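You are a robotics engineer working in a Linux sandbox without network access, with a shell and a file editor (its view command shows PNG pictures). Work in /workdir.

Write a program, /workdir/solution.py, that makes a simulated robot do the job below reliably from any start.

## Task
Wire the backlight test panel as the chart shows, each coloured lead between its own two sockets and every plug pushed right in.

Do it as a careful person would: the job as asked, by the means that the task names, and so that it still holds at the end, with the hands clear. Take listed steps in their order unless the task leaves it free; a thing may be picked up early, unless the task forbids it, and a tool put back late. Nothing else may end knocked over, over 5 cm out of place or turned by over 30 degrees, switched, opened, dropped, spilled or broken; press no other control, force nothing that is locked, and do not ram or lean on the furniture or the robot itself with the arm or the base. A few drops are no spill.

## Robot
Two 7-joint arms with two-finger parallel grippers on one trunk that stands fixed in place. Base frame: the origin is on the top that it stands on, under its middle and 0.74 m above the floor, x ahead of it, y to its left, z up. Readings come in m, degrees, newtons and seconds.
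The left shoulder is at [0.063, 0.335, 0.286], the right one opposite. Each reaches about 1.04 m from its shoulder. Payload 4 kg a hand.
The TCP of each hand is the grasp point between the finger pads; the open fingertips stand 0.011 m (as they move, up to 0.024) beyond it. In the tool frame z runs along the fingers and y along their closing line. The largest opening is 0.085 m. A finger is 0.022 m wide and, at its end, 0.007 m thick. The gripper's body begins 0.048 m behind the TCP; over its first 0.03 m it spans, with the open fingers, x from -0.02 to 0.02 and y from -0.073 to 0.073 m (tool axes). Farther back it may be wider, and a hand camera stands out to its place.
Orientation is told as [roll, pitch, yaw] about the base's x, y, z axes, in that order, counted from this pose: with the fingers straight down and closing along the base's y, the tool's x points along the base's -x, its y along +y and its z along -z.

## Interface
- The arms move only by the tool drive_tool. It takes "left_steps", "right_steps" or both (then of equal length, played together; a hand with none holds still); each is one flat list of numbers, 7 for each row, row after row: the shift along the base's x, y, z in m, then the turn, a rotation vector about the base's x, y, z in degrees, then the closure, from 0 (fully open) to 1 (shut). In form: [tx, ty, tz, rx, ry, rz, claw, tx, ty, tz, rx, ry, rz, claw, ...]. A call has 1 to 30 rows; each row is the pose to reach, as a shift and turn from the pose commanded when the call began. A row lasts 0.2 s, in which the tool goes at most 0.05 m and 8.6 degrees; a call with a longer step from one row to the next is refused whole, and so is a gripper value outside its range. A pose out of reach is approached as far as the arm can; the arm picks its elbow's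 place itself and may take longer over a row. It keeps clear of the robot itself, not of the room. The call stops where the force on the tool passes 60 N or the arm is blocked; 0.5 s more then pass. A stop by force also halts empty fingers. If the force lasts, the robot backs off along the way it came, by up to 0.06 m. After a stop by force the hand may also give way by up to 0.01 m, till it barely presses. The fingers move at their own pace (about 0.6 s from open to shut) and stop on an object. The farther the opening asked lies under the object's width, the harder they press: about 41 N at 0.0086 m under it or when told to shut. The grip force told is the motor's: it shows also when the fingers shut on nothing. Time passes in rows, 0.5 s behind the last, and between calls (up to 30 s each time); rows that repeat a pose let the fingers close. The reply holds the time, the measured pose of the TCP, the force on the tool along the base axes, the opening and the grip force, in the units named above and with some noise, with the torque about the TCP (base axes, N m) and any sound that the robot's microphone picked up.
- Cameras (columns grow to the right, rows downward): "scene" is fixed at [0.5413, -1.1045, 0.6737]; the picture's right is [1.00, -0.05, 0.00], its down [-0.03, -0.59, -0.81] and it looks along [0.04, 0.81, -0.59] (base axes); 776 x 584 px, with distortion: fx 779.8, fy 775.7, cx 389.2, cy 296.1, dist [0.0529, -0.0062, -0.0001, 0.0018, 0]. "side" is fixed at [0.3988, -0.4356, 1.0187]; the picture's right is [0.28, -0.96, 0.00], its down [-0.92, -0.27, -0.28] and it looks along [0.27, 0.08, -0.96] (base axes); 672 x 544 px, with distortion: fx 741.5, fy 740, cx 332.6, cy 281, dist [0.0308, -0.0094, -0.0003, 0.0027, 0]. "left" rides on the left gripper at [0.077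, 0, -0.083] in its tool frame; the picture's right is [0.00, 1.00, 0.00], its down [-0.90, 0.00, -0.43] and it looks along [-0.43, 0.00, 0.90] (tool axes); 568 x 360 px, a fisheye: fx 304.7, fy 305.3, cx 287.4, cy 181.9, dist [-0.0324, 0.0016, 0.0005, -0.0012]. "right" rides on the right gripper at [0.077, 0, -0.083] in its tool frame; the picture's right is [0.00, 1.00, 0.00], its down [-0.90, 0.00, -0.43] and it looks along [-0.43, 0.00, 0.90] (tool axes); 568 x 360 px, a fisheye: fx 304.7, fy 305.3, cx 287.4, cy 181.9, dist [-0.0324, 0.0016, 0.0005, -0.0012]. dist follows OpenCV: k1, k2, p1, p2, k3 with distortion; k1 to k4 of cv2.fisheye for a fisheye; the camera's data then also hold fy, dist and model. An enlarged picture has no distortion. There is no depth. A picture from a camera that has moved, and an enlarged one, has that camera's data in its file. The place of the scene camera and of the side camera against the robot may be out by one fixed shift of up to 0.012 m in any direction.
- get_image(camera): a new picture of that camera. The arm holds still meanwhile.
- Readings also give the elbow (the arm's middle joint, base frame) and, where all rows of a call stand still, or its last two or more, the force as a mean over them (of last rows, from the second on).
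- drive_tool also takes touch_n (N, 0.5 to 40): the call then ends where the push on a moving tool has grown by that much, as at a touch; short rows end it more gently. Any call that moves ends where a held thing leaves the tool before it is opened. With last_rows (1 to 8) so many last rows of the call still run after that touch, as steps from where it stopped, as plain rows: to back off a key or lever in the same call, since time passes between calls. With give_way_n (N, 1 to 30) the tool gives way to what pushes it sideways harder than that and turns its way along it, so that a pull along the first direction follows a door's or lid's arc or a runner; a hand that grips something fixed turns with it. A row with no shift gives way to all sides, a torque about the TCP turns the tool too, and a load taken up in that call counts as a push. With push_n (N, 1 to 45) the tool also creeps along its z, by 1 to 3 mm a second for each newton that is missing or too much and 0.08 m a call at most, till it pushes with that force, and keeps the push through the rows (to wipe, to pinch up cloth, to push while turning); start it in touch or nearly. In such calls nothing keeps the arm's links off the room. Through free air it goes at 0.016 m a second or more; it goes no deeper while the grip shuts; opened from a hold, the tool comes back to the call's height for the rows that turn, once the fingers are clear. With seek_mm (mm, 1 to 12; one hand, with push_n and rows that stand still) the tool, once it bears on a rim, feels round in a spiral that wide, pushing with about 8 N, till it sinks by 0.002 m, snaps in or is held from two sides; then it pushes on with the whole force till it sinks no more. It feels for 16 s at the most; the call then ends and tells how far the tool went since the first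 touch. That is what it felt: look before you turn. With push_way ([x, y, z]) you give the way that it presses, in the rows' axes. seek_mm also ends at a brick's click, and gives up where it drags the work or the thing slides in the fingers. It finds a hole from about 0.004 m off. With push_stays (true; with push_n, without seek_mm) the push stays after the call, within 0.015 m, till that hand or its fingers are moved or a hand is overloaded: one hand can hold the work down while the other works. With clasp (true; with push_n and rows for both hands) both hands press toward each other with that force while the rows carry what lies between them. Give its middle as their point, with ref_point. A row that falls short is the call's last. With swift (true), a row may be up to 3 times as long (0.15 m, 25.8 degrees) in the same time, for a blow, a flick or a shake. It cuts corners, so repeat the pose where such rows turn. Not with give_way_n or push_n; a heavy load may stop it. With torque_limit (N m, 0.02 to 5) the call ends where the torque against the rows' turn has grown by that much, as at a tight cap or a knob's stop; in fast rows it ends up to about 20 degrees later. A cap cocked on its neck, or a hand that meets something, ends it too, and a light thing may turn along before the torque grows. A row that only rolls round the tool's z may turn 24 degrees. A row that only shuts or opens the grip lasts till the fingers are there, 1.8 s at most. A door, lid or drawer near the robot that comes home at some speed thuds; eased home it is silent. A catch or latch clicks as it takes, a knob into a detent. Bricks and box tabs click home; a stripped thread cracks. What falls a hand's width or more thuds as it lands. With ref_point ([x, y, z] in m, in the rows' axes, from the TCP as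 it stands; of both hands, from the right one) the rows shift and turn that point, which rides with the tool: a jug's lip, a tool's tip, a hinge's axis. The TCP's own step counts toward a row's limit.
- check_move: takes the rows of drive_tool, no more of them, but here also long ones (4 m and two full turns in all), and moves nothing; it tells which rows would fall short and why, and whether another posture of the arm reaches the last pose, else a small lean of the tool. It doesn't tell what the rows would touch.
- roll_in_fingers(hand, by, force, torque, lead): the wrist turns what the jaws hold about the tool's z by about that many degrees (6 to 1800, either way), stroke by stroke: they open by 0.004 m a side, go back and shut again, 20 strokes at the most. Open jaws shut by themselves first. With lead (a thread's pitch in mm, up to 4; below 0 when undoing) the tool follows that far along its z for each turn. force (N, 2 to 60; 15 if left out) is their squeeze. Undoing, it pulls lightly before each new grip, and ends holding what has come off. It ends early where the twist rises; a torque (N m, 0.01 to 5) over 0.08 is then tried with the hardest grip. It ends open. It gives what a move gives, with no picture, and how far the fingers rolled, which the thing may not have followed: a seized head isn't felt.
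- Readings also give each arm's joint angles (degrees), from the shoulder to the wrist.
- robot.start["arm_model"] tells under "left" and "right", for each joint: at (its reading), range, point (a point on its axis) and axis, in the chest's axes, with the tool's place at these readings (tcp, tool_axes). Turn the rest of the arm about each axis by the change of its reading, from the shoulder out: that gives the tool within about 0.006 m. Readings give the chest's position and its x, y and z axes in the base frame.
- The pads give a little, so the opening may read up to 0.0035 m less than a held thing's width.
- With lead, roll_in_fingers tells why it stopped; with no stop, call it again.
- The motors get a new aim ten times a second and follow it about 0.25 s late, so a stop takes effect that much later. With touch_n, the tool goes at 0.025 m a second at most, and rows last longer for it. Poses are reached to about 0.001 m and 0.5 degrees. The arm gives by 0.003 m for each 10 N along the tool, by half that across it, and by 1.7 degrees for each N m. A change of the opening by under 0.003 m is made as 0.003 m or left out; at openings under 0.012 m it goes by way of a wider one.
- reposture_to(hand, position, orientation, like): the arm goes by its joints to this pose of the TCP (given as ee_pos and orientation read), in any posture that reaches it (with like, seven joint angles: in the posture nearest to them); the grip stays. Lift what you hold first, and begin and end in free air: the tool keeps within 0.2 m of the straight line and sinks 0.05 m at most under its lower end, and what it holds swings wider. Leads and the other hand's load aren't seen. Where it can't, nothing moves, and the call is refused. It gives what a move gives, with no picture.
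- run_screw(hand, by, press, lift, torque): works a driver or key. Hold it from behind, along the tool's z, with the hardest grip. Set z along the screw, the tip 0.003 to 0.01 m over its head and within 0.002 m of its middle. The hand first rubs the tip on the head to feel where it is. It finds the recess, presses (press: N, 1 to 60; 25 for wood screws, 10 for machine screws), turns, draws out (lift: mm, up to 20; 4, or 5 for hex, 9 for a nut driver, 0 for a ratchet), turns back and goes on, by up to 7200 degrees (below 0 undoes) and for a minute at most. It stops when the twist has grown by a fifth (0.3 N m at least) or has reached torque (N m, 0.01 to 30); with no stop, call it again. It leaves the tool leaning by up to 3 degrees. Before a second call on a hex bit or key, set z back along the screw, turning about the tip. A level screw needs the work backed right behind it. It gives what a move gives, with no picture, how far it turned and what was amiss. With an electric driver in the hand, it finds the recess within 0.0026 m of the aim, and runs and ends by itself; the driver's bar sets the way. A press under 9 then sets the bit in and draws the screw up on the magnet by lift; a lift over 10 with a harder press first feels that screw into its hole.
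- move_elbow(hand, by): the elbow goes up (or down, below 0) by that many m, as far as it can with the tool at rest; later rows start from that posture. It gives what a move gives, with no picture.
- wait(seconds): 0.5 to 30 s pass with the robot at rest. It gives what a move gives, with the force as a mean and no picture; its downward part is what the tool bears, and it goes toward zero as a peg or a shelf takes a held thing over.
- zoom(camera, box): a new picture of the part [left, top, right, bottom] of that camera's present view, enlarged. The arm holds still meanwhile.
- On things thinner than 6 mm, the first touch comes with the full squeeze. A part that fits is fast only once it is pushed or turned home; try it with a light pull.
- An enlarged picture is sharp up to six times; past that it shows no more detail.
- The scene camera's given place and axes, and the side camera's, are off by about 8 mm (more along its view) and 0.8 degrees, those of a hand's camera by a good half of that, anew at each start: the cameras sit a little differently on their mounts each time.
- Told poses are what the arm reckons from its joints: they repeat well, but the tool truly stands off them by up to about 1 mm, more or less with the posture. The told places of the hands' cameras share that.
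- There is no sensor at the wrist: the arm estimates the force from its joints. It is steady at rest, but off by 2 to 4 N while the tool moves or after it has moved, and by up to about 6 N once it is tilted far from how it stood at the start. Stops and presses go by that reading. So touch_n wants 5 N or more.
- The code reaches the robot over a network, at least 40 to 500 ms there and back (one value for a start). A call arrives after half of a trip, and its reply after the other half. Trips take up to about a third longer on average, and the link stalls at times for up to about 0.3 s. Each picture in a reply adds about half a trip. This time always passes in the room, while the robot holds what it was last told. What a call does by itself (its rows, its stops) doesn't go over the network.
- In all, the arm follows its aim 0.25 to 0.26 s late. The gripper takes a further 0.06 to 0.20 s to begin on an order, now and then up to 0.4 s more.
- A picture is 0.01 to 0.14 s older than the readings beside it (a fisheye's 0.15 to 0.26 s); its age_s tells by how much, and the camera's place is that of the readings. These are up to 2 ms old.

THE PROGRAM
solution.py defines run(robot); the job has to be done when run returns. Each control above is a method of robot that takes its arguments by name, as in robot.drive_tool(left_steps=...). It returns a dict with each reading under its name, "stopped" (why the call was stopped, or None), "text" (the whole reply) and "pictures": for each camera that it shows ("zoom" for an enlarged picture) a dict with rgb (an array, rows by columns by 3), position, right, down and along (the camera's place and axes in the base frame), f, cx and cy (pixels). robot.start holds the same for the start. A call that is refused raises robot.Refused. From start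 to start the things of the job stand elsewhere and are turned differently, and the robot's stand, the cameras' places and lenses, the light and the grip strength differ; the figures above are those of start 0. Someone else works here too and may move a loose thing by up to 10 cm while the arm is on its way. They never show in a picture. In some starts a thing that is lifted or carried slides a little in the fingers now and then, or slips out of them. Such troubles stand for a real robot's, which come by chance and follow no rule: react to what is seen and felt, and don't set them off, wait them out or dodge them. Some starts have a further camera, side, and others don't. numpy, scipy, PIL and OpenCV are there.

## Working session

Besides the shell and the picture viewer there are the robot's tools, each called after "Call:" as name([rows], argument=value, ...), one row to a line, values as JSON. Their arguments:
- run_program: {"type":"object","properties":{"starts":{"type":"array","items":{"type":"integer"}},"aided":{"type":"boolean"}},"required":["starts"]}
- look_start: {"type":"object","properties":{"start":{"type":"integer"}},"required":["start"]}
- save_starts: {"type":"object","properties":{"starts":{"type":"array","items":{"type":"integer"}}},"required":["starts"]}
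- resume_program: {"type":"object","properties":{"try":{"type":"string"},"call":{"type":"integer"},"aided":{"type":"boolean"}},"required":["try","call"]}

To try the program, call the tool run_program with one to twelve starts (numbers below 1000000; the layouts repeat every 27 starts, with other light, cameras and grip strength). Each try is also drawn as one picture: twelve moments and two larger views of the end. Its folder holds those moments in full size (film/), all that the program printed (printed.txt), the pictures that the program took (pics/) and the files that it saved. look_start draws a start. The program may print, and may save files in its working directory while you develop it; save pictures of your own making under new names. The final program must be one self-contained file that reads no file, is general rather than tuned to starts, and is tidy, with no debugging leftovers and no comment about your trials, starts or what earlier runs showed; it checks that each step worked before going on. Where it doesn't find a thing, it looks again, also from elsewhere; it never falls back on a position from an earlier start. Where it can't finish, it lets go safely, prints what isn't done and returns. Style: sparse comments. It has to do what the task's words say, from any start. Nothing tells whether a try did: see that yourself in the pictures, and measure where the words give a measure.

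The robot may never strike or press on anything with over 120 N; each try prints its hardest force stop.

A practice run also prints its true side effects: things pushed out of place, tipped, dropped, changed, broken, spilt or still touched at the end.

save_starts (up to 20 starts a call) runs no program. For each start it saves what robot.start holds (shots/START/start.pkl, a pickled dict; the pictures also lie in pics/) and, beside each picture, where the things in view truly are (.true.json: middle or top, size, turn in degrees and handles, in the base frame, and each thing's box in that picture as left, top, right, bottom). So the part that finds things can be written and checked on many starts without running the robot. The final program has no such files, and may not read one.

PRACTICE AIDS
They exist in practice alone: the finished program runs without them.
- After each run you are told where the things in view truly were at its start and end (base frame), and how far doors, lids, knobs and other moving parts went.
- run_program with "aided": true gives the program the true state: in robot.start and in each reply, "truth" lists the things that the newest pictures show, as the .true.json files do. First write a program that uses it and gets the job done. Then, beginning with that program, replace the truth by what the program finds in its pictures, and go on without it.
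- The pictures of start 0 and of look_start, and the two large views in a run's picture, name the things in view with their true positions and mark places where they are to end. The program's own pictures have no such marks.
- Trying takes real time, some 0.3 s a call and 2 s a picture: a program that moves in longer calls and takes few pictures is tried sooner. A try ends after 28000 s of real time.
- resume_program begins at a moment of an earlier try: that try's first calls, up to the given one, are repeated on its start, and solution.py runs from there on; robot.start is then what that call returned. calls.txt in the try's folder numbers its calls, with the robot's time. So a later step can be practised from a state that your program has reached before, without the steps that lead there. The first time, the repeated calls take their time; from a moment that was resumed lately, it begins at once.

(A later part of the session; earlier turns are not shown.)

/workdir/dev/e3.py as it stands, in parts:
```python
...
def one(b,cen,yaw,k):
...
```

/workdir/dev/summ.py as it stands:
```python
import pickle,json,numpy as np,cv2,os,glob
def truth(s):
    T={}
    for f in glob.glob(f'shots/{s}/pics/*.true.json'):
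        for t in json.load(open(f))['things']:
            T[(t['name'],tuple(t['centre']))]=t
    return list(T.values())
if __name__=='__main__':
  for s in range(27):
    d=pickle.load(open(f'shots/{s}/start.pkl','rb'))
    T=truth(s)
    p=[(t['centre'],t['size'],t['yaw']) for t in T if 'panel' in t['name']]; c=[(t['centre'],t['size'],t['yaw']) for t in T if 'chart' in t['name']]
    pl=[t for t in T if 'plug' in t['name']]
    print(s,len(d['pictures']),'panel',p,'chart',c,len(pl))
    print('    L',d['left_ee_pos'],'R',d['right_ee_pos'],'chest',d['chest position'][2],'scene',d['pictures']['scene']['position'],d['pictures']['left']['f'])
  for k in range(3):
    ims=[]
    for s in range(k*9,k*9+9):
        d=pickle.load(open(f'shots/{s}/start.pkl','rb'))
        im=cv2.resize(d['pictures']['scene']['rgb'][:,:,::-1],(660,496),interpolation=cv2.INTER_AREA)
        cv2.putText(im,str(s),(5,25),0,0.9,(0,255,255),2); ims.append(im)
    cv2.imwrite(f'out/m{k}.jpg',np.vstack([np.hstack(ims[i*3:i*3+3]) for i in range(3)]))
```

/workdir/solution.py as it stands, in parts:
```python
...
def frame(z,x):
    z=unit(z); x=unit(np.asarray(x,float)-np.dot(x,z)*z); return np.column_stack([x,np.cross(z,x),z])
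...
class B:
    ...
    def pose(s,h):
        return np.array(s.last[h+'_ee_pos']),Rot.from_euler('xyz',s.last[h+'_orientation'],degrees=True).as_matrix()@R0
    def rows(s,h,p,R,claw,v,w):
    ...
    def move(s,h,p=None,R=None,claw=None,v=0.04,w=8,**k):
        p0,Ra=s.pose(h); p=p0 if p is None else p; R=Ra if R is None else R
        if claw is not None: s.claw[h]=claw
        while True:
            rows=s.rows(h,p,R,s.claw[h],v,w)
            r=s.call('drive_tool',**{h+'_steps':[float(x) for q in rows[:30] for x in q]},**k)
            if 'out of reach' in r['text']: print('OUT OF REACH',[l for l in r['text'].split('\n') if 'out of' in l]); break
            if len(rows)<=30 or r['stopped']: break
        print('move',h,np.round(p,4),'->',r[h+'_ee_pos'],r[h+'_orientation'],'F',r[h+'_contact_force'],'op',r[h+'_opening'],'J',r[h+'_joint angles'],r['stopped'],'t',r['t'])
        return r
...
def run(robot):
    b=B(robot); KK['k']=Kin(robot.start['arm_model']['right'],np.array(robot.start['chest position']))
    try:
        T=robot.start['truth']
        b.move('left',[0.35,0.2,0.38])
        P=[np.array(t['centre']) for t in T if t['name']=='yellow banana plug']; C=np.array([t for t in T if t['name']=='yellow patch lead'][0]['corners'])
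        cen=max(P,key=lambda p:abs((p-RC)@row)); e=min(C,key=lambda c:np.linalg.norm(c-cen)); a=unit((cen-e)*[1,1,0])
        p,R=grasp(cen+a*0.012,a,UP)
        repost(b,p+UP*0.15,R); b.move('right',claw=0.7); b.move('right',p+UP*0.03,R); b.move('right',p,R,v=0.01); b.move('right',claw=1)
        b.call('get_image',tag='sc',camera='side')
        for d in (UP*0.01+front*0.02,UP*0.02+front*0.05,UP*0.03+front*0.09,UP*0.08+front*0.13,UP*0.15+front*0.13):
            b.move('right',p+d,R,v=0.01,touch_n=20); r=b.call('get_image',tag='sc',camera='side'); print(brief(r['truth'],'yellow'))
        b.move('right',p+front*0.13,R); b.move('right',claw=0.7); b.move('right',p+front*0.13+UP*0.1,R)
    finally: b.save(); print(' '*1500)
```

View /workdir/out/a.jpg

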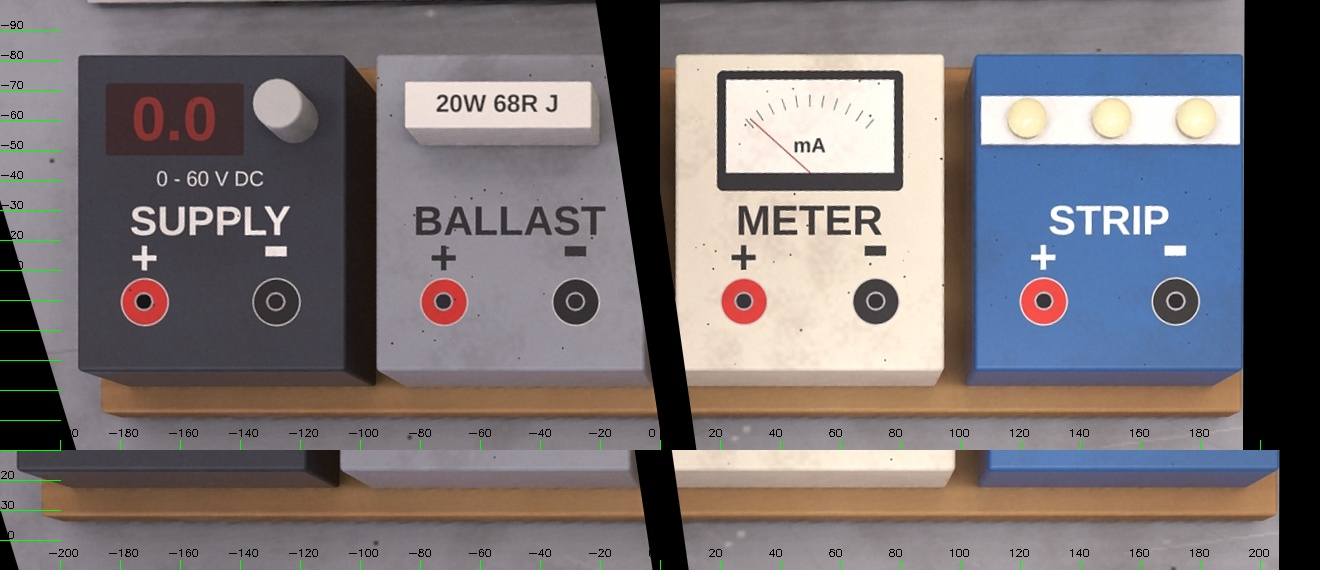

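```bash
cd /workdir
cat > src.py <<'E'
"""Wires the backlight test panel as its chart shows.

The right hand's camera is calibrated on the sockets, reads the chart and finds the plugs.
Each plug is gripped at a slant where it lies, turned upright and pushed in from the front.
"""
import itertools

import cv2
import numpy as np
from scipy import ndimage
from scipy.optimize import least_squares
from scipy.spatial.transform import Rotation

X, Y, UP = np.eye(3)
FINGERS_DOWN = np.diag([-1.0, 1.0, -1.0])
FULL_OPENING = 0.085
FINGER_TIP, FINGER_HALF = 0.024, 0.011
WRIST_BACK, WRIST_REACH = 0.31, (0.26, 0.715)

# Panel frame: origin on the table under the middle of the socket row, x along it, y to the back.
MODULE_X = (-0.15, -0.05, 0.05, 0.15)
MODULE_RGB = np.array([(65, 65, 67), (144, 143, 141), (244, 235, 201), (70, 115, 167)], float)
SOCKET_X = [middle + side for middle in MODULE_X for side in (-0.022, 0.022)]
PANEL_TOP = 0.042
BOARD = ((-0.205, -0.032, 0.0), (0.205, 0.092, 0.012))
MODULES = ((-0.194, -0.022, 0.0), (0.194, 0.082, PANEL_TOP))
FITTINGS = ((-0.14, 0.045, 0.0), (-0.015, 0.075, 0.06))
BEHIND = ((-0.33, 0.11, 0.0), (0.33, 0.4, 0.27))

# Plug frame: origin where the pin leaves the body, z along the pin.
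PIN, BODY, BOOT, BODY_HALF = 0.0165, 0.030, 0.0105, 0.006
GRIP_BACK = 0.0265
LEAD_SPAN = 0.24

HUES = {"red": (-18, 14, 0.45), "yellow": (40, 64, 0.5),
        "green": (105, 160, 0.33), "blue": (219, 240, 0.42)}


class Setback(Exception):
    """A step did not work; the job may go on after a new look."""


# ---------------------------------------------------------------- geometry

def unit(v):
    return np.asarray(v, float) / np.linalg.norm(v)


def turn(axis, degrees):
    return Rotation.from_rotvec(np.asarray(axis) * degrees, degrees=True).as_matrix()


def axes(z, x):
    """Rotation whose z is as given and whose x is as near as can be to the given one."""
    z = unit(z)
    x = unit(x - (x @ z) * z)
    return np.column_stack([x, np.cross(z, x), z])


def lattice(low, high, step):
    ticks = [np.linspace(a, b, int(np.ceil((b - a) / step - 1e-6)) + 1) for a, b in zip(low, high)]
    return np.stack(np.meshgrid(*ticks, indexing="ij"), -1)


def gap_to_box(points, box):
    return np.maximum(np.subtract(box[0], points), np.subtract(points, box[1])).max(-1)


class Pose:
    def __init__(self, p=(0, 0, 0), R=np.eye(3)):
        self.p, self.R = np.array(p, float), R
        self.x, self.y, self.z = R.T

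    def __matmul__(self, other):
        return Pose(self(other.p), self.R @ other.R)

    def __call__(self, points):
        return np.asarray(points) @ self.R.T + self.p

    def local(self, points):
        return (np.asarray(points) - self.p) @ self.R

    def inverse(self):
        return Pose(-self.p @ self.R, self.R.T)

    def shifted(self, by):
        return Pose(self.p + by, self.R)

    def nudged(self, six):
        return self @ Pose(six[:3], cv2.Rodrigues(np.array(six[3:6], float))[0])


def flat_pose(x, y, degrees):
    return Pose((x, y, 0), turn(UP, degrees))


def heading(pose):
    return np.degrees(np.arctan2(pose.x[1], pose.x[0]))


def middle_of(plug):
    return plug((0, 0, -BODY / 2))


def steps(start, goal, shift, degrees, long_way=False):
    """Poses along a straight line; the tool swings the shortest way and rolls either way round."""
    normal = np.cross(start.z, goal.z) + 1e-12
    swing = np.degrees(np.arctan2(np.linalg.norm(normal), start.z @ goal.z))
    rest = (turn(unit(normal), swing) @ start.R).T @ goal.R
    roll = np.degrees(np.arctan2(rest[1, 0], rest[0, 0]))
    if long_way:
        roll -= np.copysign(360, roll)
    count = max(np.linalg.norm(goal.p - start.p) / shift, np.hypot(swing, roll) / degrees, 1)
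    return [Pose(start.p + t * (goal.p - start.p),
                 turn(unit(normal), t * swing) @ start.R @ turn(UP, t * roll))
            for t in np.linspace(0, 1, int(np.ceil(count)) + 1)[1:]]


def grip_pose(slant, depth):
    """The tool in the plug's frame: slant to the pin, lowest finger corner depth past its axis."""
    R = axes(turn(Y, -slant) @ UP, -UP)
    return Pose((-depth, 0, -GRIP_BACK) - R @ (FINGER_HALF, 0, FINGER_TIP), R)


def hand_points(opening):
    """Points that fill the gripper, its camera and the wrist, in the tool's frame."""
    pad = opening / 2
    boxes = [((-0.011, pad, -0.014), (0.011, pad + 0.007, FINGER_TIP), 0.007),
             ((-0.008, pad, -0.018), (0.008, pad + 0.013, 0.014), 0.013),
             ((-0.014, pad, -0.04), (0.014, pad + 0.032, -0.02), 0.016),
             ((-0.02, 0, -0.09), (0.02, 0.068, -0.055), 0.024),
             ((-0.056, 0, -0.125), (0.1, 0.016, -0.086), 0.02),
             ((-0.04, 0, -0.18), (0.085, 0.045, -0.125), 0.03)]
    half = np.vstack([lattice(*box).reshape(-1, 3) for box in boxes])
    return np.vstack([half, half * (1, -1, 1)])


# ---------------------------------------------------------------- pictures

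class View:
    def __init__(self, picture, mount_error=np.zeros(6), white=np.ones(3)):
        self.data, self.white = picture, white
        self.rgb = np.asarray(picture["rgb"], np.float32)
        told_axes = np.column_stack([picture[key] for key in ("right", "down", "along")])
        self.told = Pose(picture["position"], Rotation.from_matrix(told_axes).as_matrix())
        self.pose = self.told.nudged(mount_error)
        self.f = picture["f"]
        self.centre = np.array([picture["cx"], picture["cy"]])
        self._masks, self._edges = {}, {}

    def image_of(self, local):
        xy = local[..., :2] / np.maximum(local[..., 2:], 1e-3)
        r = np.linalg.norm(xy, axis=-1, keepdims=True) + 1e-12
        if "dist" in self.data:
            k1, k2 = self.data["dist"][:2]
            t = np.arctan(r) if self.data.get("model") == "fisheye" else np.minimum(r, 1.5)
            xy = xy * t * (1 + k1 * t ** 2 + k2 * t ** 4) / r
        return self.centre + xy * (self.f, self.data.get("fy", self.f))

    def project(self, points):
        return self.image_of(self.pose.local(points))

    def ray(self, pixel):
        return unit(self.pose.R @ np.append((pixel - self.centre) / self.f, 1))

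    def at_height(self, pixel, z):
        ray = self.ray(pixel)
        return self.pose.p + ray * (z - self.pose.p[2]) / ray[2]

    def pixel_size(self, point):
        return self.pose.local(point)[2] / self.f

    def sample(self, points, image=None):
        """The picture's values at a two-dimensional array of points."""
        pixels = self.project(points).astype(np.float32)
        return cv2.remap(self.rgb if image is None else image, pixels, None, cv2.INTER_LINEAR)

    def mask(self, colour):
        if not self._masks:
            smooth = cv2.GaussianBlur(self.rgb / np.float32(255 * self.white), (0, 0), 0.7)
            hue, saturation, value = cv2.split(cv2.cvtColor(smooth, cv2.COLOR_RGB2HSV))
            for name, (low, high, least) in HUES.items():
                found = ((hue - low) % 360 < high - low) & (saturation > least) & (value > 0.13)
                self._masks[name] = cv2.medianBlur(found.astype(np.uint8), 3)
        return self._masks[colour]

    def edge_distance(self, colour, near):
        """Pixels to the colour's outline, negative inside; cords that cross it are bridged."""
        if colour not in self._edges:
            size = int(0.007 / self.pixel_size(near)) | 1
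            closed = cv2.morphologyEx(self.mask(colour), cv2.MORPH_CLOSE, np.ones((size, size)))
            others = sum(self.mask(name) for name in HUES if name != colour)
            mask = self.mask(colour) | (closed & cv2.dilate(others, np.ones((5, 5))))
            _, labels, stats, _ = cv2.connectedComponentsWithStats(1 - mask, connectivity=4)
            mask[(stats[:, cv2.CC_STAT_AREA] < size ** 2)[labels]] = 1
            outside, inside = (cv2.distanceTransform(m, cv2.DIST_L2, 5) for m in (1 - mask, mask))
            self._edges[colour] = cv2.GaussianBlur(outside - inside + mask - 0.5, (0, 0), 1)
        return self._edges[colour]


def find_panel(view):
    """The likeliest rough pose of the panel in a picture, and how well it matches."""
    step = 0.004
    patch = lattice((-0.192, -0.02, PANEL_TOP), (0.192, 0.08, PANEL_TOP), step)[:, :, 0]
    x, y = patch[..., 0], patch[..., 1]
    looks = np.full(patch.shape, 70, np.float32)
    for middle, rgb in zip(MODULE_X, MODULE_RGB):
        looks[abs(x - middle) < 0.044] = rgb
        looks[np.hypot(x - middle + 0.022, y) < 0.0075] = (200, 60, 55)
        looks[np.hypot(x - middle - 0.022, y) < 0.0075] = 65
    looks[(abs(y - 0.06) < 0.009) & ((x > 0.107) | (abs(x + 0.05) < 0.03))] = 235
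    looks = cv2.GaussianBlur(looks, (0, 0), 0.8)

    def match(about, reach):
        area = about(lattice((-reach, -reach, PANEL_TOP), (reach, reach, PANEL_TOP), step)[:, :, 0])
        seen = view.sample(area)
        scores = cv2.matchTemplate(vivid(seen), vivid(looks), cv2.TM_CCOEFF_NORMED)
        i, j = np.unravel_index(scores.argmax(), scores.shape)
        return scores[i, j], Pose(area[i, j] - about.R @ patch[0, 0], about.R)

    def vivid(rgb):
        return rgb - 0.65 * rgb.mean(-1, keepdims=True)

    def best(matches):
        return max(matches, key=lambda found: found[0])

    _, pose = best(match(flat_pose(0.55, -0.25, angle), 0.6) for angle in range(-180, 1, 8))
    return best(match(flat_pose(*pose.p[:2], heading(pose) + more), 0.24) for more in range(-6, 7))


def find_socket(view, panel, index, reach):
    """The middle of an empty socket, by its silver ring, within reach of where it should be."""
    step, half = 0.00025, 20
    spot = np.array([SOCKET_X[index], 0, PANEL_TOP])
    radius = step * np.hypot(*np.mgrid[-half:half + 1, -half:half + 1])
    looks = np.where(abs(radius - 0.0027) < 0.0004, 200, 60).astype(np.float32)
    looks = cv2.GaussianBlur(looks, (0, 0), max(0.8 * view.pixel_size(panel(spot)) / step, 1))
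    margin = np.array([1, 1, 0]) * (reach + half * step)
    area = panel(lattice(spot - margin, spot + margin, step)[:, :, 0])
    seen = cv2.GaussianBlur(view.sample(area)[..., 1], (0, 0), 0.7)
    scores = cv2.matchTemplate(seen, looks, cv2.TM_CCOEFF_NORMED)
    i, j = np.unravel_index(scores.argmax(), scores.shape)
    return area[i + half, j + half] if scores[i, j] > 0.68 else None


def socket_sightings(views, panel, indices, reach):
    found = [(view, k, find_socket(view, panel, k, reach)) for view in views for k in indices]
    return [sighting for sighting in found if sighting[2] is not None]


def fit_panel(panel, sightings):
    spots = np.array([(SOCKET_X[k], 0, PANEL_TOP) for _, k, _ in sightings])
    seen = np.array([point for _, _, point in sightings])

    def moved(v):
        return panel @ flat_pose(v[0] / 1000, v[1] / 1000, v[2])

    def misfit(v):
        return np.append(1000 * (moved(v)(spots) - seen), v * (0.02, 0.02, 0.1))

    return moved(least_squares(misfit, np.zeros(3), loss="soft_l1").x)


def calibrate(panel, sightings):
    """The hand camera's error on its mount, the panel's pose, and the misfit left in mm."""
    pixels = [view.project(point) for view, _, point in sightings]

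    def unpack(v):
        return v[:6] / 1000, panel @ flat_pose(v[6] / 1000, v[7] / 1000, v[8])

    def misfit(v):
        error, pose = unpack(v)
        out = [v[:6] * np.repeat([0.05, 0.03], 3)]
        for (view, k, point), pixel in zip(sightings, pixels):
            local = view.told.nudged(error).local(pose((SOCKET_X[k], 0, PANEL_TOP)))
            out.append((view.image_of(local) - pixel) * view.pixel_size(point) * 1000)
        return np.concatenate(out)

    fit = least_squares(misfit, np.zeros(9), loss="soft_l1", f_scale=0.4)
    return (*unpack(fit.x), np.median(abs(fit.fun)))


def thick_parts(view, colour, near, radius):
    """The two end pixels of each patch of the colour that a disc of this radius fits into."""
    cores = view.edge_distance(colour, near) < -radius / view.pixel_size(near)
    labels, count = ndimage.label(cores, np.ones((3, 3)))
    for label in range(1, count + 1):
        pixels = np.argwhere(labels == label)[:, ::-1]
        if len(pixels) > 3:
            middle = pixels.mean(0)
            way = np.linalg.eigh(np.cov(pixels.T))[1][:, 1]
            along = (pixels - middle) @ way
            yield np.array([middle + along.min() * way, middle + along.max() * way])


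def read_chart(view, near):
    """The colour that the chart shows at each socket, or None."""
    size = view.pixel_size(near)
    dots = [(ends.mean(0), colour) for colour in HUES
            for ends in thick_parts(view, colour, near, 0.0055)
            if np.linalg.norm(ends[1] - ends[0]) * size < 0.016]
    dots.sort(key=lambda dot: dot[0][0])
    for (first, _), (last, _) in itertools.combinations(dots, 2):
        across = unit(last - first)[::-1] * (1, -1)
        row = [dot for dot in dots if abs((dot[0] - first) @ across) * size < 0.004]
        if sorted(colour for _, colour in row) != sorted(2 * list(HUES)):
            continue
        pixels = np.array([pixel for pixel, _ in row])
        gaps = np.linalg.norm(np.diff(pixels, axis=0), axis=1)
        if gaps.max() > 2 * gaps.min():
            continue
        between = ((pixels[0::2] + pixels[1::2]) / 2).astype(int)
        boxes = cv2.blur(view.rgb, (5, 5))[between[:, 1], between[:, 0]] / view.white
        boxes *= MODULE_RGB.mean() / boxes.mean()
        order = min(itertools.permutations(range(4)),
                    key=lambda picks: np.linalg.norm(boxes[list(picks)] - MODULE_RGB))
        return [row[2 * box + side][1] for box in order for side in (0, 1)]
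    return None


def plug_shape():
    """Surface points of the plug's two convex parts: the rounded body and the boot."""
    rounding = 0.0015
    ball = np.array([unit(v) for v in itertools.product((-1, 0, 1), repeat=3) if any(v)])
    flat = BODY_HALF - rounding
    corners = itertools.product((-flat, flat), (-flat, flat), (-rounding, rounding - BODY))
    ring = np.array([turn(UP, angle) @ X for angle in range(0, 360, 20)])
    return (np.vstack([corner + rounding * ball for corner in corners]),
            np.vstack([0.0043 * ring - BODY * UP, 0.0028 * ring - (BODY + BOOT) * UP]))


PLUG_SHAPE = plug_shape()


def plug_outline(view, plug):
    """Evenly spread points of the plug, in its frame, that lie on its outline in the view."""
    size = view.pixel_size(plug.p)
    rims, hulls = [], []
    for part in PLUG_SHAPE:
        pixels = view.project(plug(part)).astype(np.float32)
        loop = cv2.convexHull(pixels, returnPoints=False).ravel()
        hulls.append(pixels[loop])
        loop = np.append(loop, loop[0])
        run = np.append(0, np.linalg.norm(np.diff(pixels[loop], axis=0), axis=1).cumsum())
        ticks = np.arange(0, run[-1], 0.001 / size)
        rims.append(np.column_stack([np.interp(ticks, run, c) for c in part[loop].T]))
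    return np.array([point for rim, other in zip(rims, hulls[::-1])
                     for point, pixel in zip(rim, view.project(plug(rim)))
                     if point[2] > 0.0005 - BODY - BOOT
                     and cv2.pointPolygonTest(other, tuple(pixel), False) < 0])


def fit_plug(views, colour, guess, slack):
    """Fits the plug's outline to the views. Slack is in mm and degrees, along and about its axes.

    Gives the pose and the share of the outline that the pictures bear out.
    """
    scale = np.multiply(slack, np.repeat([0.001, np.pi / 180], 3))
    to_middle = Pose(-UP * BODY / 2)

    def posed(v):
        return (guess @ to_middle).nudged(v * scale) @ to_middle.inverse()

    def off_edge(v):
        plug = posed(v)
        return np.concatenate([
            1000 * view.pixel_size(guess.p) * ndimage.map_coordinates(
                view.edge_distance(colour, guess.p), view.project(plug(rim)).T[::-1],
                output=float, order=1, mode="nearest")
            for view, rim in zip(views, rims)])

    v = np.zeros(6)
    for softness in (4, 2, 1, 0.5, 0.3):
        rims = [plug_outline(view, posed(v)) for view in views]
        for _ in range(4):
            off = off_edge(v)
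            slopes = np.column_stack([(off_edge(v + 0.01 * e) - off) / 0.01 for e in np.eye(6)])
            weighted = slopes.T / (1 + (off / softness) ** 2)
            change = np.linalg.solve(weighted @ slopes + 0.3 * np.eye(6), weighted @ off + 0.3 * v)
            v -= change / max(1, abs(change).max())
    return posed(v), np.mean(abs(off_edge(v)) < 0.45 + 700 * views[0].pixel_size(guess.p))


def plug_along(middle, way):
    return Pose(middle + unit(way) * BODY / 2, axes(way, UP + 1e-3 * X))


def best_fit(views, colour, guesses, slack):
    fits = [fit_plug(views, colour, guess, slack) for guess in guesses]
    return max(fits, key=lambda fit: fit[1], default=(None, 0))


def spot_plugs(views, colour, near):
    """Rough poses of the plugs of a colour, taken to lie on the table; the clearest come first."""
    fits = []
    for view in views:
        for ends in thick_parts(view, colour, near, 0.0042):
            a, b = (view.at_height(pixel, BODY_HALF) for pixel in ends)
            if np.linalg.norm(b - a) < 0.05:
                guesses = [plug_along((a + b) / 2, way) for way in (b - a, a - b)]
                fits.append(best_fit([view], colour, guesses, (4, 6, 6, 20, 10, 20)))
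    plugs = []
    for plug, share in sorted(fits, key=lambda fit: -fit[1]):
        apart = all(np.linalg.norm(middle_of(plug) - middle_of(other)) > 0.011 for other in plugs)
        if share > 0.5 and apart:
            plugs.append(plug)
    return plugs


def crossing(views, pixels):
    """The point nearest to the rays through the pixels, and how far it misses them."""
    rays = [view.ray(pixel) for view, pixel in zip(views, pixels)]
    across = [np.eye(3) - np.outer(ray, ray) for ray in rays]
    point = np.linalg.solve(sum(across), sum(a @ view.pose.p for a, view in zip(across, views)))
    return point, np.linalg.norm(across[0] @ (point - views[0].pose.p))


def locate_plug(views, colour, near):
    """The full pose of the plug that two views show nearest to a place, or None."""
    found = []
    parts = [list(thick_parts(view, colour, near, 0.0045)) for view in views]
    for first, second in itertools.product(*parts):
        middle, miss = crossing(views, [first.mean(0), second.mean(0)])
        if miss > 0.005 or not -0.02 < middle[2] < 0.12:
            continue
        guesses = []
        for ends in (second, second[::-1]):
            a, b = (crossing(views, pair)[0] for pair in zip(first, ends))
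            guesses += [plug_along(middle, way) @ Pose(R=turn(UP, roll))
                        for way in (b - a, a - b) for roll in (-20, 20)]
        plug, share = best_fit(views, colour, guesses, (6, 6, 6, 20, 20, 30))
        if share > 0.62:
            found.append(plug)
    return min(found, key=lambda plug: np.linalg.norm(middle_of(plug) - near), default=None)


def clutter_near(views, colour, plug):
    """Points round a plug that may be taken up by cords or other plugs."""
    middle = middle_of(plug)
    low = np.maximum(middle - (0.036, 0.036, 0.015), (-np.inf, -np.inf, 0.001))
    points = lattice(low, middle + (0.036, 0.036, 0.02), 0.0015)
    points = points.reshape(len(points), -1, 3)
    seen = {name: np.array([view.sample(points, view.mask(name)) > 0 for view in views])
            for name in HUES}
    taken = seen[colour].all(0) & (np.linalg.norm(plug.local(points)[..., :2], axis=-1) > 0.013)
    for name in set(HUES) - {colour}:
        taken |= seen[name].any(0) & (seen[name] | seen[colour]).all(0)
    return points[taken]


# ---------------------------------------------------------------- arms

class Arm:
    """One arm. Rows count from the pose last commanded, so that pose is kept as the aim."""

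    def __init__(self, robot, hand):
        self.robot, self.hand, self.reply = robot, hand, robot.start
        self.aim = self.measured()
        self.closure = 0.0
        self.heard = ""
        chest = Pose(robot.start["chest position"], np.transpose(robot.start["chest axes"]))
        self.shoulder = chest(robot.start["arm_model"][hand]["point"][1])

    def reading(self, name):
        return np.array(self.reply[f"{self.hand}_{name}"])

    def measured(self):
        turned = Rotation.from_euler("xyz", self.reading("orientation"), degrees=True)
        return Pose(self.reading("ee_pos"), turned.as_matrix() @ FINGERS_DOWN)

    def spans(self, pose):
        stretch = np.linalg.norm(pose(-UP * WRIST_BACK) - self.shoulder)
        return WRIST_REACH[0] < stretch < WRIST_REACH[1]

    def rows(self, poses):
        flat = []
        for pose in poses:
            turned = Rotation.from_matrix(pose.R @ self.aim.R.T).as_rotvec(degrees=True)
            flat += [*(pose.p - self.aim.p), *turned, self.closure]
        return {f"{self.hand}_steps": [float(value) for value in flat]}

    def play(self, poses, **options):
        """Runs the poses as rows; tells whether all of them ran."""
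        self.heard = ""
        for first in range(0, len(poses), 30):
            part = poses[first:first + 30]
            self.reply = self.robot.drive_tool(**self.rows(part), **options)
            self.heard += str(self.reply.get("heard", ""))
            if self.reply["stopped"] or "out of reach" in self.reply["text"]:
                self.aim = self.measured()
                return False
            self.aim = part[-1]
        return True

    def route(self, goals):
        """For each leg, whether to roll the long way round; None if the arm can't get there."""
        legs = list(zip([self.aim] + goals, goals))
        turning = [np.trace(a.R.T @ b.R) < 2.95 for a, b in legs]
        choices = itertools.product(*[(False, True) if turns else (False,) for turns in turning])
        for ways in sorted(choices, key=lambda ways: ways[::-1]):
            poses = [pose for leg, way in zip(legs, ways) for pose in steps(*leg, 0.5, 35, way)]
            try:
                if "would fall short" not in self.robot.check_move(**self.rows(poses))["text"]:
                    return ways
            except self.robot.Refused:
                pass
        return None

    def line(self, goal, step=0.03, long_way=False, **options):
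        return self.play(steps(self.aim, goal, step, 8, long_way) + [goal], **options)

    def move(self, goal, step=0.04, then=()):
        """Goes to the goal through free air, in a posture from which the later poses are reached."""
        ways = self.route([goal, *then])
        if ways is None:
            raise Setback("the arm does not reach there")
        if not self.line(goal, step, ways[0]):
            raise Setback(f"a move ended early: {self.reply['stopped']}")

    def set_opening(self, opening):
        """The fingers go to this opening with the next move."""
        self.closure = 1 - opening / FULL_OPENING

    def grip(self, opening):
        self.set_opening(opening)
        self.play([self.aim] * 3)

    def holds_plug(self):
        return self.closure == 1 and 0.009 < self.reading("opening") < 0.0185


# ---------------------------------------------------------------- the job

class Job:
    def __init__(self, robot):
        self.robot = robot
        self.arm, self.helper = Arm(robot, "right"), Arm(robot, "left")
        self.lens = View(robot.start["pictures"]["right"])
        self.mount = self.arm.aim.inverse() @ self.lens.told
        self.mount_error, self.white = np.zeros(6), np.ones(3)
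        self.panel = self.wiring = None
        self.seated = set()
        self.failures = []

    def socket(self, index, above=0.0, before=0.0):
        return self.panel((SOCKET_X[index], -before, PANEL_TOP + above))

    def open_sockets(self, colour=None):
        return [k for k in range(8)
                if k not in self.seated and (colour is None or self.wiring[k] == colour)]

    # ---- looking

    def viewpoint(self, eye, target, spin=0):
        """The tool's pose that puts its camera at the eye, with the fingers to the panel's front."""
        along = unit(target - eye)
        down = turn(UP, spin) @ -self.panel.y - 0.3 * UP
        return Pose(eye, axes(along, np.cross(down, along))) @ self.mount.inverse()

    def zoom(self, target, half):
        local = (self.arm.aim @ self.mount).nudged(self.mount_error).local(target)
        pixels = self.lens.image_of(local + half * np.array([X, -X, Y, -Y]))
        corners = np.clip([pixels.min(0), pixels.max(0)], 0, self.lens.rgb.shape[1::-1])
        reply = self.robot.zoom(camera="right", box=[int(round(v)) for v in corners.ravel()])
        return View(reply["pictures"]["zoom"], self.mount_error, self.white)

    def look(self, eye, target, half, spin=0):
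        self.arm.move(self.viewpoint(eye, target, spin))
        return self.zoom(target, half)

    def panel_candidates(self):
        def ranked(pictures):
            found = [find_panel(View(picture)) for picture in pictures.values()]
            return [pose for score, pose in sorted(found, key=lambda f: -f[0]) if score > 0.6]

        yield from ranked(self.robot.start["pictures"])
        for bearing in (0, 35, -35):
            place = self.arm.shoulder * (1, 1, 0) + turn(UP, bearing) @ (0.5, 0, 0.42)
            self.arm.move(Pose(place, turn(UP, bearing + 60) @ FINGERS_DOWN))
            for camera in ("right", "scene"):
                yield from ranked(self.robot.get_image(camera=camera)["pictures"])

    def measure_panel(self):
        looks = [((0.0, -0.27, 0.25), -0.1, 0), ((-0.16, -0.1, 0.3), -0.1, -70),
                 ((-0.03, -0.08, 0.3), 0.1, -20), ((0.14, -0.14, 0.27), 0.1, 60)]
        for self.panel in self.panel_candidates():
            sightings, views = [], []
            try:
                self.arm.move(self.overlook())
                for eye, x, spin in looks:
                    views.append(self.look(self.panel(eye), self.panel((x, 0, PANEL_TOP)), 0.115, spin))
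                    if len(views) == 1:
                        whole = View(self.robot.get_image(camera="right")["pictures"]["right"])
                        self.panel = find_panel(whole)[1]
                    sightings += socket_sightings(views[-1:], self.panel, range(8), 0.018)
            except Setback:
                continue
            if len(sightings) < 10:
                continue
            error, self.panel, misfit = calibrate(self.panel, sightings)
            if misfit < 0.5:
                table = self.panel(lattice((-0.18, -0.08, 0), (-0.02, -0.045, 0), 0.002)[:, :, 0])
                grey = np.median(views[1].sample(table), axis=(0, 1))
                self.mount_error, self.white = error, grey / grey[1]
                return
        raise Setback("the panel was not found")

    def study_chart(self):
        readings = []
        for x, before in ((0, 0.2), (0.05, 0.24), (-0.08, 0.22), (0.12, 0.22), (0, 0.28)):
            target = self.panel((x, 0.2, 0.15))
            wiring = read_chart(self.look(self.panel((x, -before, 0.34)), target, 0.27), target)
            if wiring and wiring in readings:
                self.wiring = wiring
                return
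            readings.append(wiring)
        raise Setback("the chart could not be read")

    def overlook(self, x=0.0, y=-0.11):
        return self.viewpoint(self.panel((x, y, 0.45)), self.panel((x, y - 0.1, 0)))

    def survey(self, x=0.0, y=-0.11):
        """Pictures of the table before the panel; the panel's pose is brought up to date."""
        self.arm.set_opening(FULL_OPENING)
        self.arm.move(self.overlook(x, y))
        views = [self.zoom(self.panel((x + side, y - 0.02, 0)), 0.2) for side in (-0.17, 0.17)]
        empty = self.open_sockets()
        sightings = socket_sightings(views, self.panel, empty, 0.005)
        if 2 * len({k for _, k, _ in sightings}) <= len(empty):
            score, pose = find_panel(self.zoom(self.panel((0, -0.04, 0)), 0.3))
            if score > 0.6:
                self.panel = pose
                sightings = socket_sightings(views, self.panel, empty, 0.01)
        if sightings:
            self.panel = fit_panel(self.panel, sightings)
        return views

    def loose_plugs(self, views, colour):
        def is_loose(plug):
            x, y, _ = self.panel.local(middle_of(plug))
            eye = views[0].pose.p
            sight = unit(middle_of(plug) - eye)
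            return abs(x) < 0.45 and y < 0.13 and all(
                np.linalg.norm(np.cross(self.socket(k, BODY / 2) - eye, sight)) > 0.014
                for k in range(8) if k in self.seated or colour == "red" and k % 2 == 0)

        plugs = filter(is_loose, spot_plugs(views, colour, self.panel((0, -0.13, 0))))
        return list(plugs)[:len(self.open_sockets(colour))]

    def pieces(self, views, colour):
        """The separate stretches in which a lead shows on the table, as points of the panel's frame."""
        area = lattice((-0.36, -0.32, 0.003), (0.33, 0.06, 0.003), 0.001)[:, :, 0]
        seen = sum(view.sample(self.panel(area), view.mask(colour)) for view in views) > 0
        labels, count = ndimage.label(seen & (gap_to_box(area, BOARD) > -0.003), np.ones((3, 3)))
        stretches = [area[labels == label] for label in range(1, count + 1)]
        return [points for points in stretches if len(points) > 60]

    def look_closely(self, colour, rough):
        """The plug's full pose and the clutter beside it, from two views across its length."""
        target = middle_of(rough)
        across = unit(np.cross(rough.z, UP))
        eyes = [target + 0.25 * unit(UP + lean * turn(UP, bearing) @ X)
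                for lean in (0.15, 0.45, 0.7) for bearing in range(0, 360, 20)]
        eyes = [eye for eye in eyes if self.panel.local(eye)[1] < 0.03
                and self.arm.spans(self.viewpoint(eye, target))]
        if len(eyes) < 2:
            raise Setback(f"a {colour} plug is out of reach")
        first = min(eyes, key=lambda eye: np.linalg.norm(eye - target - 0.22 * UP - 0.1 * across))
        second = min(eyes, key=lambda eye: np.linalg.norm(eye - target - 0.22 * UP + 0.1 * across)
                     + 2 * max(0, 0.15 - np.linalg.norm(eye - first)))
        views = [self.look(eye, target + 0.01 * UP, 0.06) for eye in (first, second)]
        plug = locate_plug(views, colour, target)
        if plug is None:
            raise Setback(f"a {colour} plug is not where it was seen")
        return plug, clutter_near(views, colour, plug)

    # ---- planning

    def choose(self):
        """The next plug and its socket: begun leads first, then leads that lie on top."""
        for place in ((0.0, -0.11), (-0.1, -0.18), (0.08, -0.18), (0.0, -0.05)):
            views = self.survey(*place)
            options = []
            for colour in {self.wiring[k] for k in self.open_sockets()}:
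                plugs, sockets = self.loose_plugs(views, colour), self.open_sockets(colour)
                covered = len(self.pieces(views, colour)) - 1 if len(sockets) == 2 else -3
                for plug, k in itertools.product(plugs, sockets):
                    cost = covered + self.awkwardness(plug, k, plugs) + len(sockets) - len(plugs)
                    cost += 1.5 * sum(np.linalg.norm(plug.p - p) < 0.02 for p in self.failures)
                    options.append((cost, plug, k))
            if options:
                return min(options, key=lambda option: option[0])[1:]
        raise Setback("no loose plug is in sight")

    def awkwardness(self, plug, index, pair):
        """Low for leads near the panel whose other plug will be left lying well."""
        here = self.panel.local(middle_of(plug))[:2]
        socket = np.array([SOCKET_X[index], 0])
        cost = 0.5 * np.linalg.norm(here - socket)
        for other in pair:
            if other is not plug:
                there = self.panel.local(middle_of(other))[:2]
                span = np.linalg.norm(there - socket)
                left_at = socket + (there - socket) * min(1, LEAD_SPAN / span)
                room = gap_to_box(np.append(left_at, BODY_HALF), BOARD)
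                mate = next(k for k in self.open_sockets(self.wiring[index]) if k != index)
                crossed = (there[0] - here[0]) * (mate - index) < 0
                cost += 0.4 * crossed + 15 * max(0, 0.05 - room) + 2 * max(0, 0.17 - span)
                cost -= here[1] + there[1]
        return cost

    def room_for(self, points):
        """The least distance from the points to the panel, its plugs and the chart's place."""
        plugs = [((SOCKET_X[k] - 0.011, -0.011, 0), (SOCKET_X[k] + 0.011, 0.011, 0.09))
                 for k in self.seated]
        local = self.panel.local(points)
        return min(gap_to_box(local, box).min() for box in [BOARD, MODULES, FITTINGS, BEHIND] + plugs)

    def grips(self, plug, clutter):
        """Ways to grip a loose plug, as (tool pose, opening), the best first."""
        level = Pose(plug.p, axes(plug.z, UP - 0.01 * self.panel.y))
        hands = {opening: hand_points(opening) for opening in (0.028, 0.021, 0.017)}
        options = []
        for roll, slant in itertools.product(range(-180, 180, 10), (68, 76, 60, 52)):
            rolled = level @ Pose(R=turn(UP, roll))
            askew = np.arccos(min(1, max(abs(rolled.x @ plug.x), abs(rolled.x @ plug.y))))
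            width = 2 * BODY_HALF + 0.0055 * np.sin(askew)
            for depth, opening in itertools.product((0.0045, 0.003, 0.0012), hands):
                tool = rolled @ grip_pose(slant, depth)
                if tool.z[2] > -0.25 or opening < width + 0.003 or not self.arm.spans(tool):
                    continue
                points = tool(hands[opening])
                if points[:, 2].min() < 0.0008:
                    continue
                room = self.room_for(points)
                sweep = ((-0.012, -opening / 2 - 0.008, 0), (0.012, opening / 2 + 0.008, FINGER_TIP))
                near = tool.local(clutter)
                caught = np.sum((gap_to_box(near, sweep) < 0) & (abs(near[:, 1]) > width / 2))
                cost = (abs(slant - 68) / 16 + 2 * askew + abs(tool.y[2]) + 300 * (0.0045 - depth)
                        + 50 * (0.028 - opening) + 200 * max(0, 0.006 - room) + 0.3 * caught ** 0.5)
                if room > 0.0008:
                    options.append((cost, tool, opening))
        return [option[1:] for option in sorted(options, key=lambda option: option[0])]

    def upright(self, held, place):
        """The tool's pose that stands the held plug's body on the place, the hand to the front."""
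        squared = Pose(held.p, axes(held.z, -UP))
        return Pose(place, axes(-UP, -self.panel.y)) @ squared.inverse()

    # ---- handling

    def pick(self, colour, rough, index):
        """Grips the plug and lifts it; gives its pose in the tool's frame."""
        plug, clutter = self.look_closely(colour, rough)
        options = self.grips(plug, clutter)
        if not options:
            raise Setback(f"there is no room to grip a {colour} plug")
        tool, opening = options[0]
        held = tool.inverse() @ plug
        away = unit(UP - tool.z)
        high = tool.shifted(0.11 * away)
        self.arm.set_opening(opening)
        self.arm.move(high, then=[tool, high, self.upright(held, self.socket(index, 0.06, 0.05)),
                                  self.upright(held, self.socket(index))])
        self.arm.line(tool.shifted(0.03 * away))
        view = self.zoom(middle_of(plug), 0.035)
        again, share = fit_plug([view], colour, plug, (1, 1, 1, 3, 3, 5))
        moved = middle_of(again) - middle_of(plug)
        print("  pre", share, (1000 * moved).round(1), opening)  # DEV
        if share < 0.5 or np.linalg.norm(moved) > 0.004:
            raise Setback(f"a {colour} plug has moved")
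        self.arm.line(tool.shifted(moved * (1, 1, 0)), 0.008)
        self.arm.grip(0)
        if not self.arm.holds_plug():
            raise Setback(f"the fingers missed a {colour} plug")
        if not self.arm.line(high, 0.015) or not self.arm.holds_plug():
            raise Setback(f"a {colour} plug was lost in lifting")
        return held

    def see_held(self, colour, held):
        """The plug's pose in the tool's frame as a new picture shows it, and that picture."""
        if not self.arm.holds_plug():
            raise Setback(f"a {colour} plug slipped out")
        view = self.zoom((self.arm.aim @ held)(-UP * 0.008), 0.024)
        tool = view.told @ self.mount.inverse()
        squared = Pose(held.p, axes(held.z, -UP))
        rolls = (0,) if self.arm.reading("opening") < 0.013 else (-30, 30)
        guesses = [tool @ squared @ Pose(R=turn(UP, roll)) for roll in rolls]
        plug, share = best_fit([view], colour, guesses, (2, 2, 2, 5, 5, 15))
        new = tool.inverse() @ plug  # DEV
        print("  held", round(share, 2), (1000 * squared.local(new.p)).round(1), Rotation.from_matrix(squared.R.T @ new.R).as_rotvec(degrees=True).round(1), self.arm.reading("opening"))  # DEV
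        if share < 0.5:
            raise Setback(f"a {colour} plug sits badly in the fingers")
        return tool.inverse() @ plug, view

    def insert(self, colour, held, index):
        self.arm.move(self.upright(held, self.socket(index, 0.06, 0.05)), 0.025,
                      then=[self.upright(held, self.socket(index))])
        held, _ = self.see_held(colour, held)
        self.arm.line(self.upright(held, self.socket(index, PIN + 0.012)), 0.015)
        held, view = self.see_held(colour, held)
        hole = find_socket(view, self.panel, index, 0.005)
        print("  hole", None if hole is None else (1000 * self.panel.R.T @ (hole - self.socket(index))).round(1))  # DEV
        if hole is None:
            hole = self.socket(index)
        home = self.upright(held, hole)
        self.arm.line(home.shifted((PIN + 0.003) * UP), 0.005)
        self.arm.line(home.shifted((PIN - 0.006) * UP), 0.002)
        if self.arm.measured().p[2] - home.p[2] > PIN - 0.003:
            self.arm.play([self.arm.aim] * 2, push_n=12, push_way=[0, 0, -1], seek_mm=4)
        for force in (25, 35, 45):
            self.arm.play([self.arm.aim] * 10, push_n=force, push_way=[0, 0, -1])
            print("  push", force, (1000 * self.panel.R.T @ (self.arm.measured().p - home.p)).round(1), self.arm.reading("contact_force"), self.arm.heard, self.arm.reply["stopped"])  # DEV
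            if "snap" in self.arm.heard:
                self.seated.add(index)
                break
        self.let_go()

    def let_go(self):
        self.arm.grip(0.026)
        print("  open", (1000 * (self.arm.measured().p - self.arm.aim.p)).round(1))  # DEV
        self.arm.aim = self.arm.measured()
        self.arm.line(self.arm.aim.shifted(-0.05 * self.arm.aim.z), 0.012)
        print("  back", (1000 * (self.arm.measured().p - self.arm.aim.p)).round(1))  # DEV
        self.arm.aim = self.arm.measured()
        self.arm.line(self.arm.aim.shifted(0.08 * UP - 0.03 * self.arm.aim.z))

    def wire(self):
        aside = self.helper.shoulder + (0.33, -0.05, 0.1)
        self.helper.move(Pose(aside, turn(UP, 20) @ FINGERS_DOWN))
        self.measure_panel()
        self.study_chart()
        print(self.wiring, self.panel.p, heading(self.panel), self.mount_error, self.white)  # DEV
        for _ in range(11):
            if not self.open_sockets():
                break
            rough, index = self.choose()
            colour = self.wiring[index]
            print(colour, index, self.panel.local(rough.p).round(3), "panel", self.panel.p.round(4), round(heading(self.panel), 1))  # DEV
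            try:
                self.insert(colour, self.pick(colour, rough, index), index)
            except Setback as setback:
                print(setback)
                self.failures.append(rough.p)
                self.let_go()
        self.survey()


def run(robot):
    Job(robot).wire()
E
cat > dev/tail.py <<'E'


import pickle, sys, traceback
_run = run
class _Proxy:
    def __init__(s, r): s.r=r; s.start=r.start; s.Refused=r.Refused; s.log=[('start','',{},r.start)]
    def __getattr__(s, name):
        def f(**k):
            tag='/'.join(x.name for x in traceback.extract_stack()[:-1] if x.filename.endswith('solution.py') and x.name not in('run','wire','<listcomp>','zoom','play'))
            r=getattr(s.r,name)(**k); q=dict(r)
            q['pictures']={c:dict(p,rgb=None) for c,p in r['pictures'].items()}
            s.log.append((name,tag,k,q)); return r
        return f
def run(robot):
    global print
    p=_Proxy(robot); out=open('out.txt','w'); import builtins
    np.set_printoptions(suppress=True,precision=4,linewidth=200)
    def print(*a): builtins.print(f'[{len(p.log)-1}]',*a,file=out,flush=True)
    try: _run(p)
    except Exception: print(traceback.format_exc()); builtins.print('EXC')
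    finally:
        p.log[0]=('start','',{},dict(robot.start,pictures={c:dict(q,rgb=None) for c,q in robot.start['pictures'].items()})); pickle.dump(p.log,open('log.pkl','wb'))
E
cat > dev/mk.sh <<'E'
cd /workdir; cat src.py $1 dev/tail.py > solution.py; python3 -c "import solution"
E
sh dev/mk.sh; cat > dev/t6.py <<'E'
import sys,pickle,time; sys.path[:0]=['.','dev']
from src import *
from summ import truth
for s in range(27):
    d=pickle.load(open(f'shots/{s}/start.pkl','rb')); t=time.time(); o=[]
    F=sorted([(*find_panel(View(p)),c) for c,p in d['pictures'].items()],key=lambda f:-f[0])
    T=[t['centre'] for t in truth(s) if 'panel' in t['name']]
    print(s,F[0][1]((0,.03,0)).round(3)[:2],round(heading(F[0][1])),T[:1],[f'{c[:2]} {sc:.2f} {np.linalg.norm(p.p-F[0][1].p):.2f}' for sc,p,c in F],round(time.time()-t,1))
E
python3 dev/t6.py
```

```text
0 [ 0.717 -0.303] -46 [[0.726, -0.301, 0.028]] ['si 0.87 0.00', 'sc 0.86 0.01', 'le 0.81 0.01', 'ri 0.65 0.20'] 2.2
1 [ 0.716 -0.263] -45 [] ['sc 0.85 0.00', 'si 0.84 0.01', 'ri 0.64 0.07', 'le 0.55 0.34'] 2.1
2 [ 0.749 -0.367] -45 [] ['sc 0.84 0.00', 'si 0.81 0.04', 'le 0.70 0.02', 'ri 0.59 0.14'] 2.0
3 [ 0.727 -0.273] -43 [[0.711, -0.271, 0.028]] ['si 0.86 0.00', 'sc 0.85 0.01', 'ri 0.61 0.24', 'le 0.54 0.44'] 2.1
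4 [ 0.717 -0.291] -45 [[0.715, -0.281, 0.028]] ['si 0.85 0.00', 'sc 0.82 0.05', 'le 0.75 0.02', 'ri 0.61 0.22'] 2.0
5 [ 0.73  -0.299] -43 [] ['si 0.86 0.00', 'sc 0.86 0.01', 'ri 0.76 0.02', 'le 0.56 0.33'] 2.1
6 [ 0.714 -0.277] -45 [] ['sc 0.86 0.00', 'si 0.85 0.01', 'ri 0.56 0.26', 'le 0.54 0.21'] 2.0
7 [ 0.714 -0.266] -46 [] ['sc 0.84 0.00', 'si 0.82 0.05', 'ri 0.61 0.18', 'le 0.53 0.54'] 2.1
8 [ 0.754 -0.316] -45 [[0.744, -0.312, 0.028]] ['le 0.87 0.00', 'si 0.85 0.04', 'sc 0.85 0.01', 'ri 0.54 0.28'] 2.0
9 [ 0.696 -0.266] -45 [] ['si 0.84 0.00', 'sc 0.82 0.02', 'ri 0.58 0.28', 'le 0.52 0.43'] 2.1
10 [ 0.718 -0.348] -46 [[0.711, -0.342, 0.028]] ['le 0.88 0.00', 'sc 0.86 0.01', 'si 0.84 0.01', 'ri 0.78 0.01'] 2.0
11 [ 0.74  -0.342] -45 [[0.718, -0.343, 0.028]] ['si 0.85 0.00', 'sc 0.83 0.03', 'ri 0.79 0.03', 'le 0.58 0.82'] 2.1
12 [ 0.704 -0.362] -45 [[0.712, -0.358, 0.028]] ['ri 0.87 0.00', 'le 0.86 0.01', 'si 0.86 0.02', 'sc 0.84 0.02'] 2.0
13 [ 0.709 -0.367] -44 [[0.711, -0.362, 0.028]] ['le 0.87 0.00', 'si 0.83 0.03', 'sc 0.81 0.02', 'ri 0.81 0.01'] 2.1
14 [ 0.721 -0.285] -43 [[0.714, -0.281, 0.028]] ['si 0.86 0.00', 'sc 0.83 0.03', 'ri 0.60 0.15', 'le 0.53 0.58'] 2.0
15 [ 0.7   -0.269] -46 [] ['sc 0.85 0.00', 'si 0.82 0.00', 'ri 0.58 0.28', 'le 0.56 0.43'] 2.1
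16 [ 0.714 -0.283] -45 [] ['si 0.85 0.00', 'sc 0.83 0.01', 'ri 0.67 0.21', 'le 0.55 0.31'] 2.0
17 [ 0.701 -0.27 ] -48 [] ['sc 0.84 0.00', 'si 0.80 0.02', 'ri 0.64 0.08', 'le 0.57 0.01'] 2.2
18 [ 0.714 -0.261] -46 [[0.698, -0.275, 0.028]] ['sc 0.85 0.00', 'si 0.84 0.02', 'ri 0.72 0.03', 'le 0.57 0.34'] 2.0
19 [ 0.718 -0.287] -48 [[0.712, -0.287, 0.028]] ['sc 0.85 0.00', 'si 0.84 0.01', 'le 0.81 0.01', 'ri 0.65 0.20'] 2.2
20 [ 0.679 -0.311] -43 [] ['si 0.85 0.00', 'sc 0.84 0.02', 'le 0.60 0.75', 'ri 0.55 0.21'] 2.1
21 [ 0.701 -0.249] -44 [[0.703, -0.271, 0.028]] ['si 0.86 0.00', 'sc 0.84 0.01', 'ri 0.74 0.02', 'le 0.55 0.75'] 2.2
22 [ 0.735 -0.259] -44 [[0.687, -0.259, 0.028]] ['si 0.82 0.00', 'sc 0.78 0.06', 'ri 0.55 0.30', 'le 0.54 0.04'] 2.0
23 [ 0.723 -0.326] -46 [[0.735, -0.31, 0.028]] ['sc 0.85 0.00', 'si 0.85 0.01', 'le 0.84 0.02', 'ri 0.73 0.02'] 2.2
24 [ 0.732 -0.256] -43 [] ['sc 0.83 0.00', 'si 0.82 0.02', 'le 0.60 0.61', 'ri 0.60 0.30'] 2.0
25 [ 0.722 -0.269] -45 [[0.718, -0.272, 0.028]] ['sc 0.84 0.00', 'si 0.81 0.01', 'ri 0.55 0.33', 'le 0.54 0.22'] 2.1
26 [ 0.712 -0.292] -47 [[0.708, -0.279, 0.028]] ['si 0.85 0.00', 'sc 0.82 0.01', 'ri 0.63 0.18', 'le 0.55 0.45'] 2.0
```

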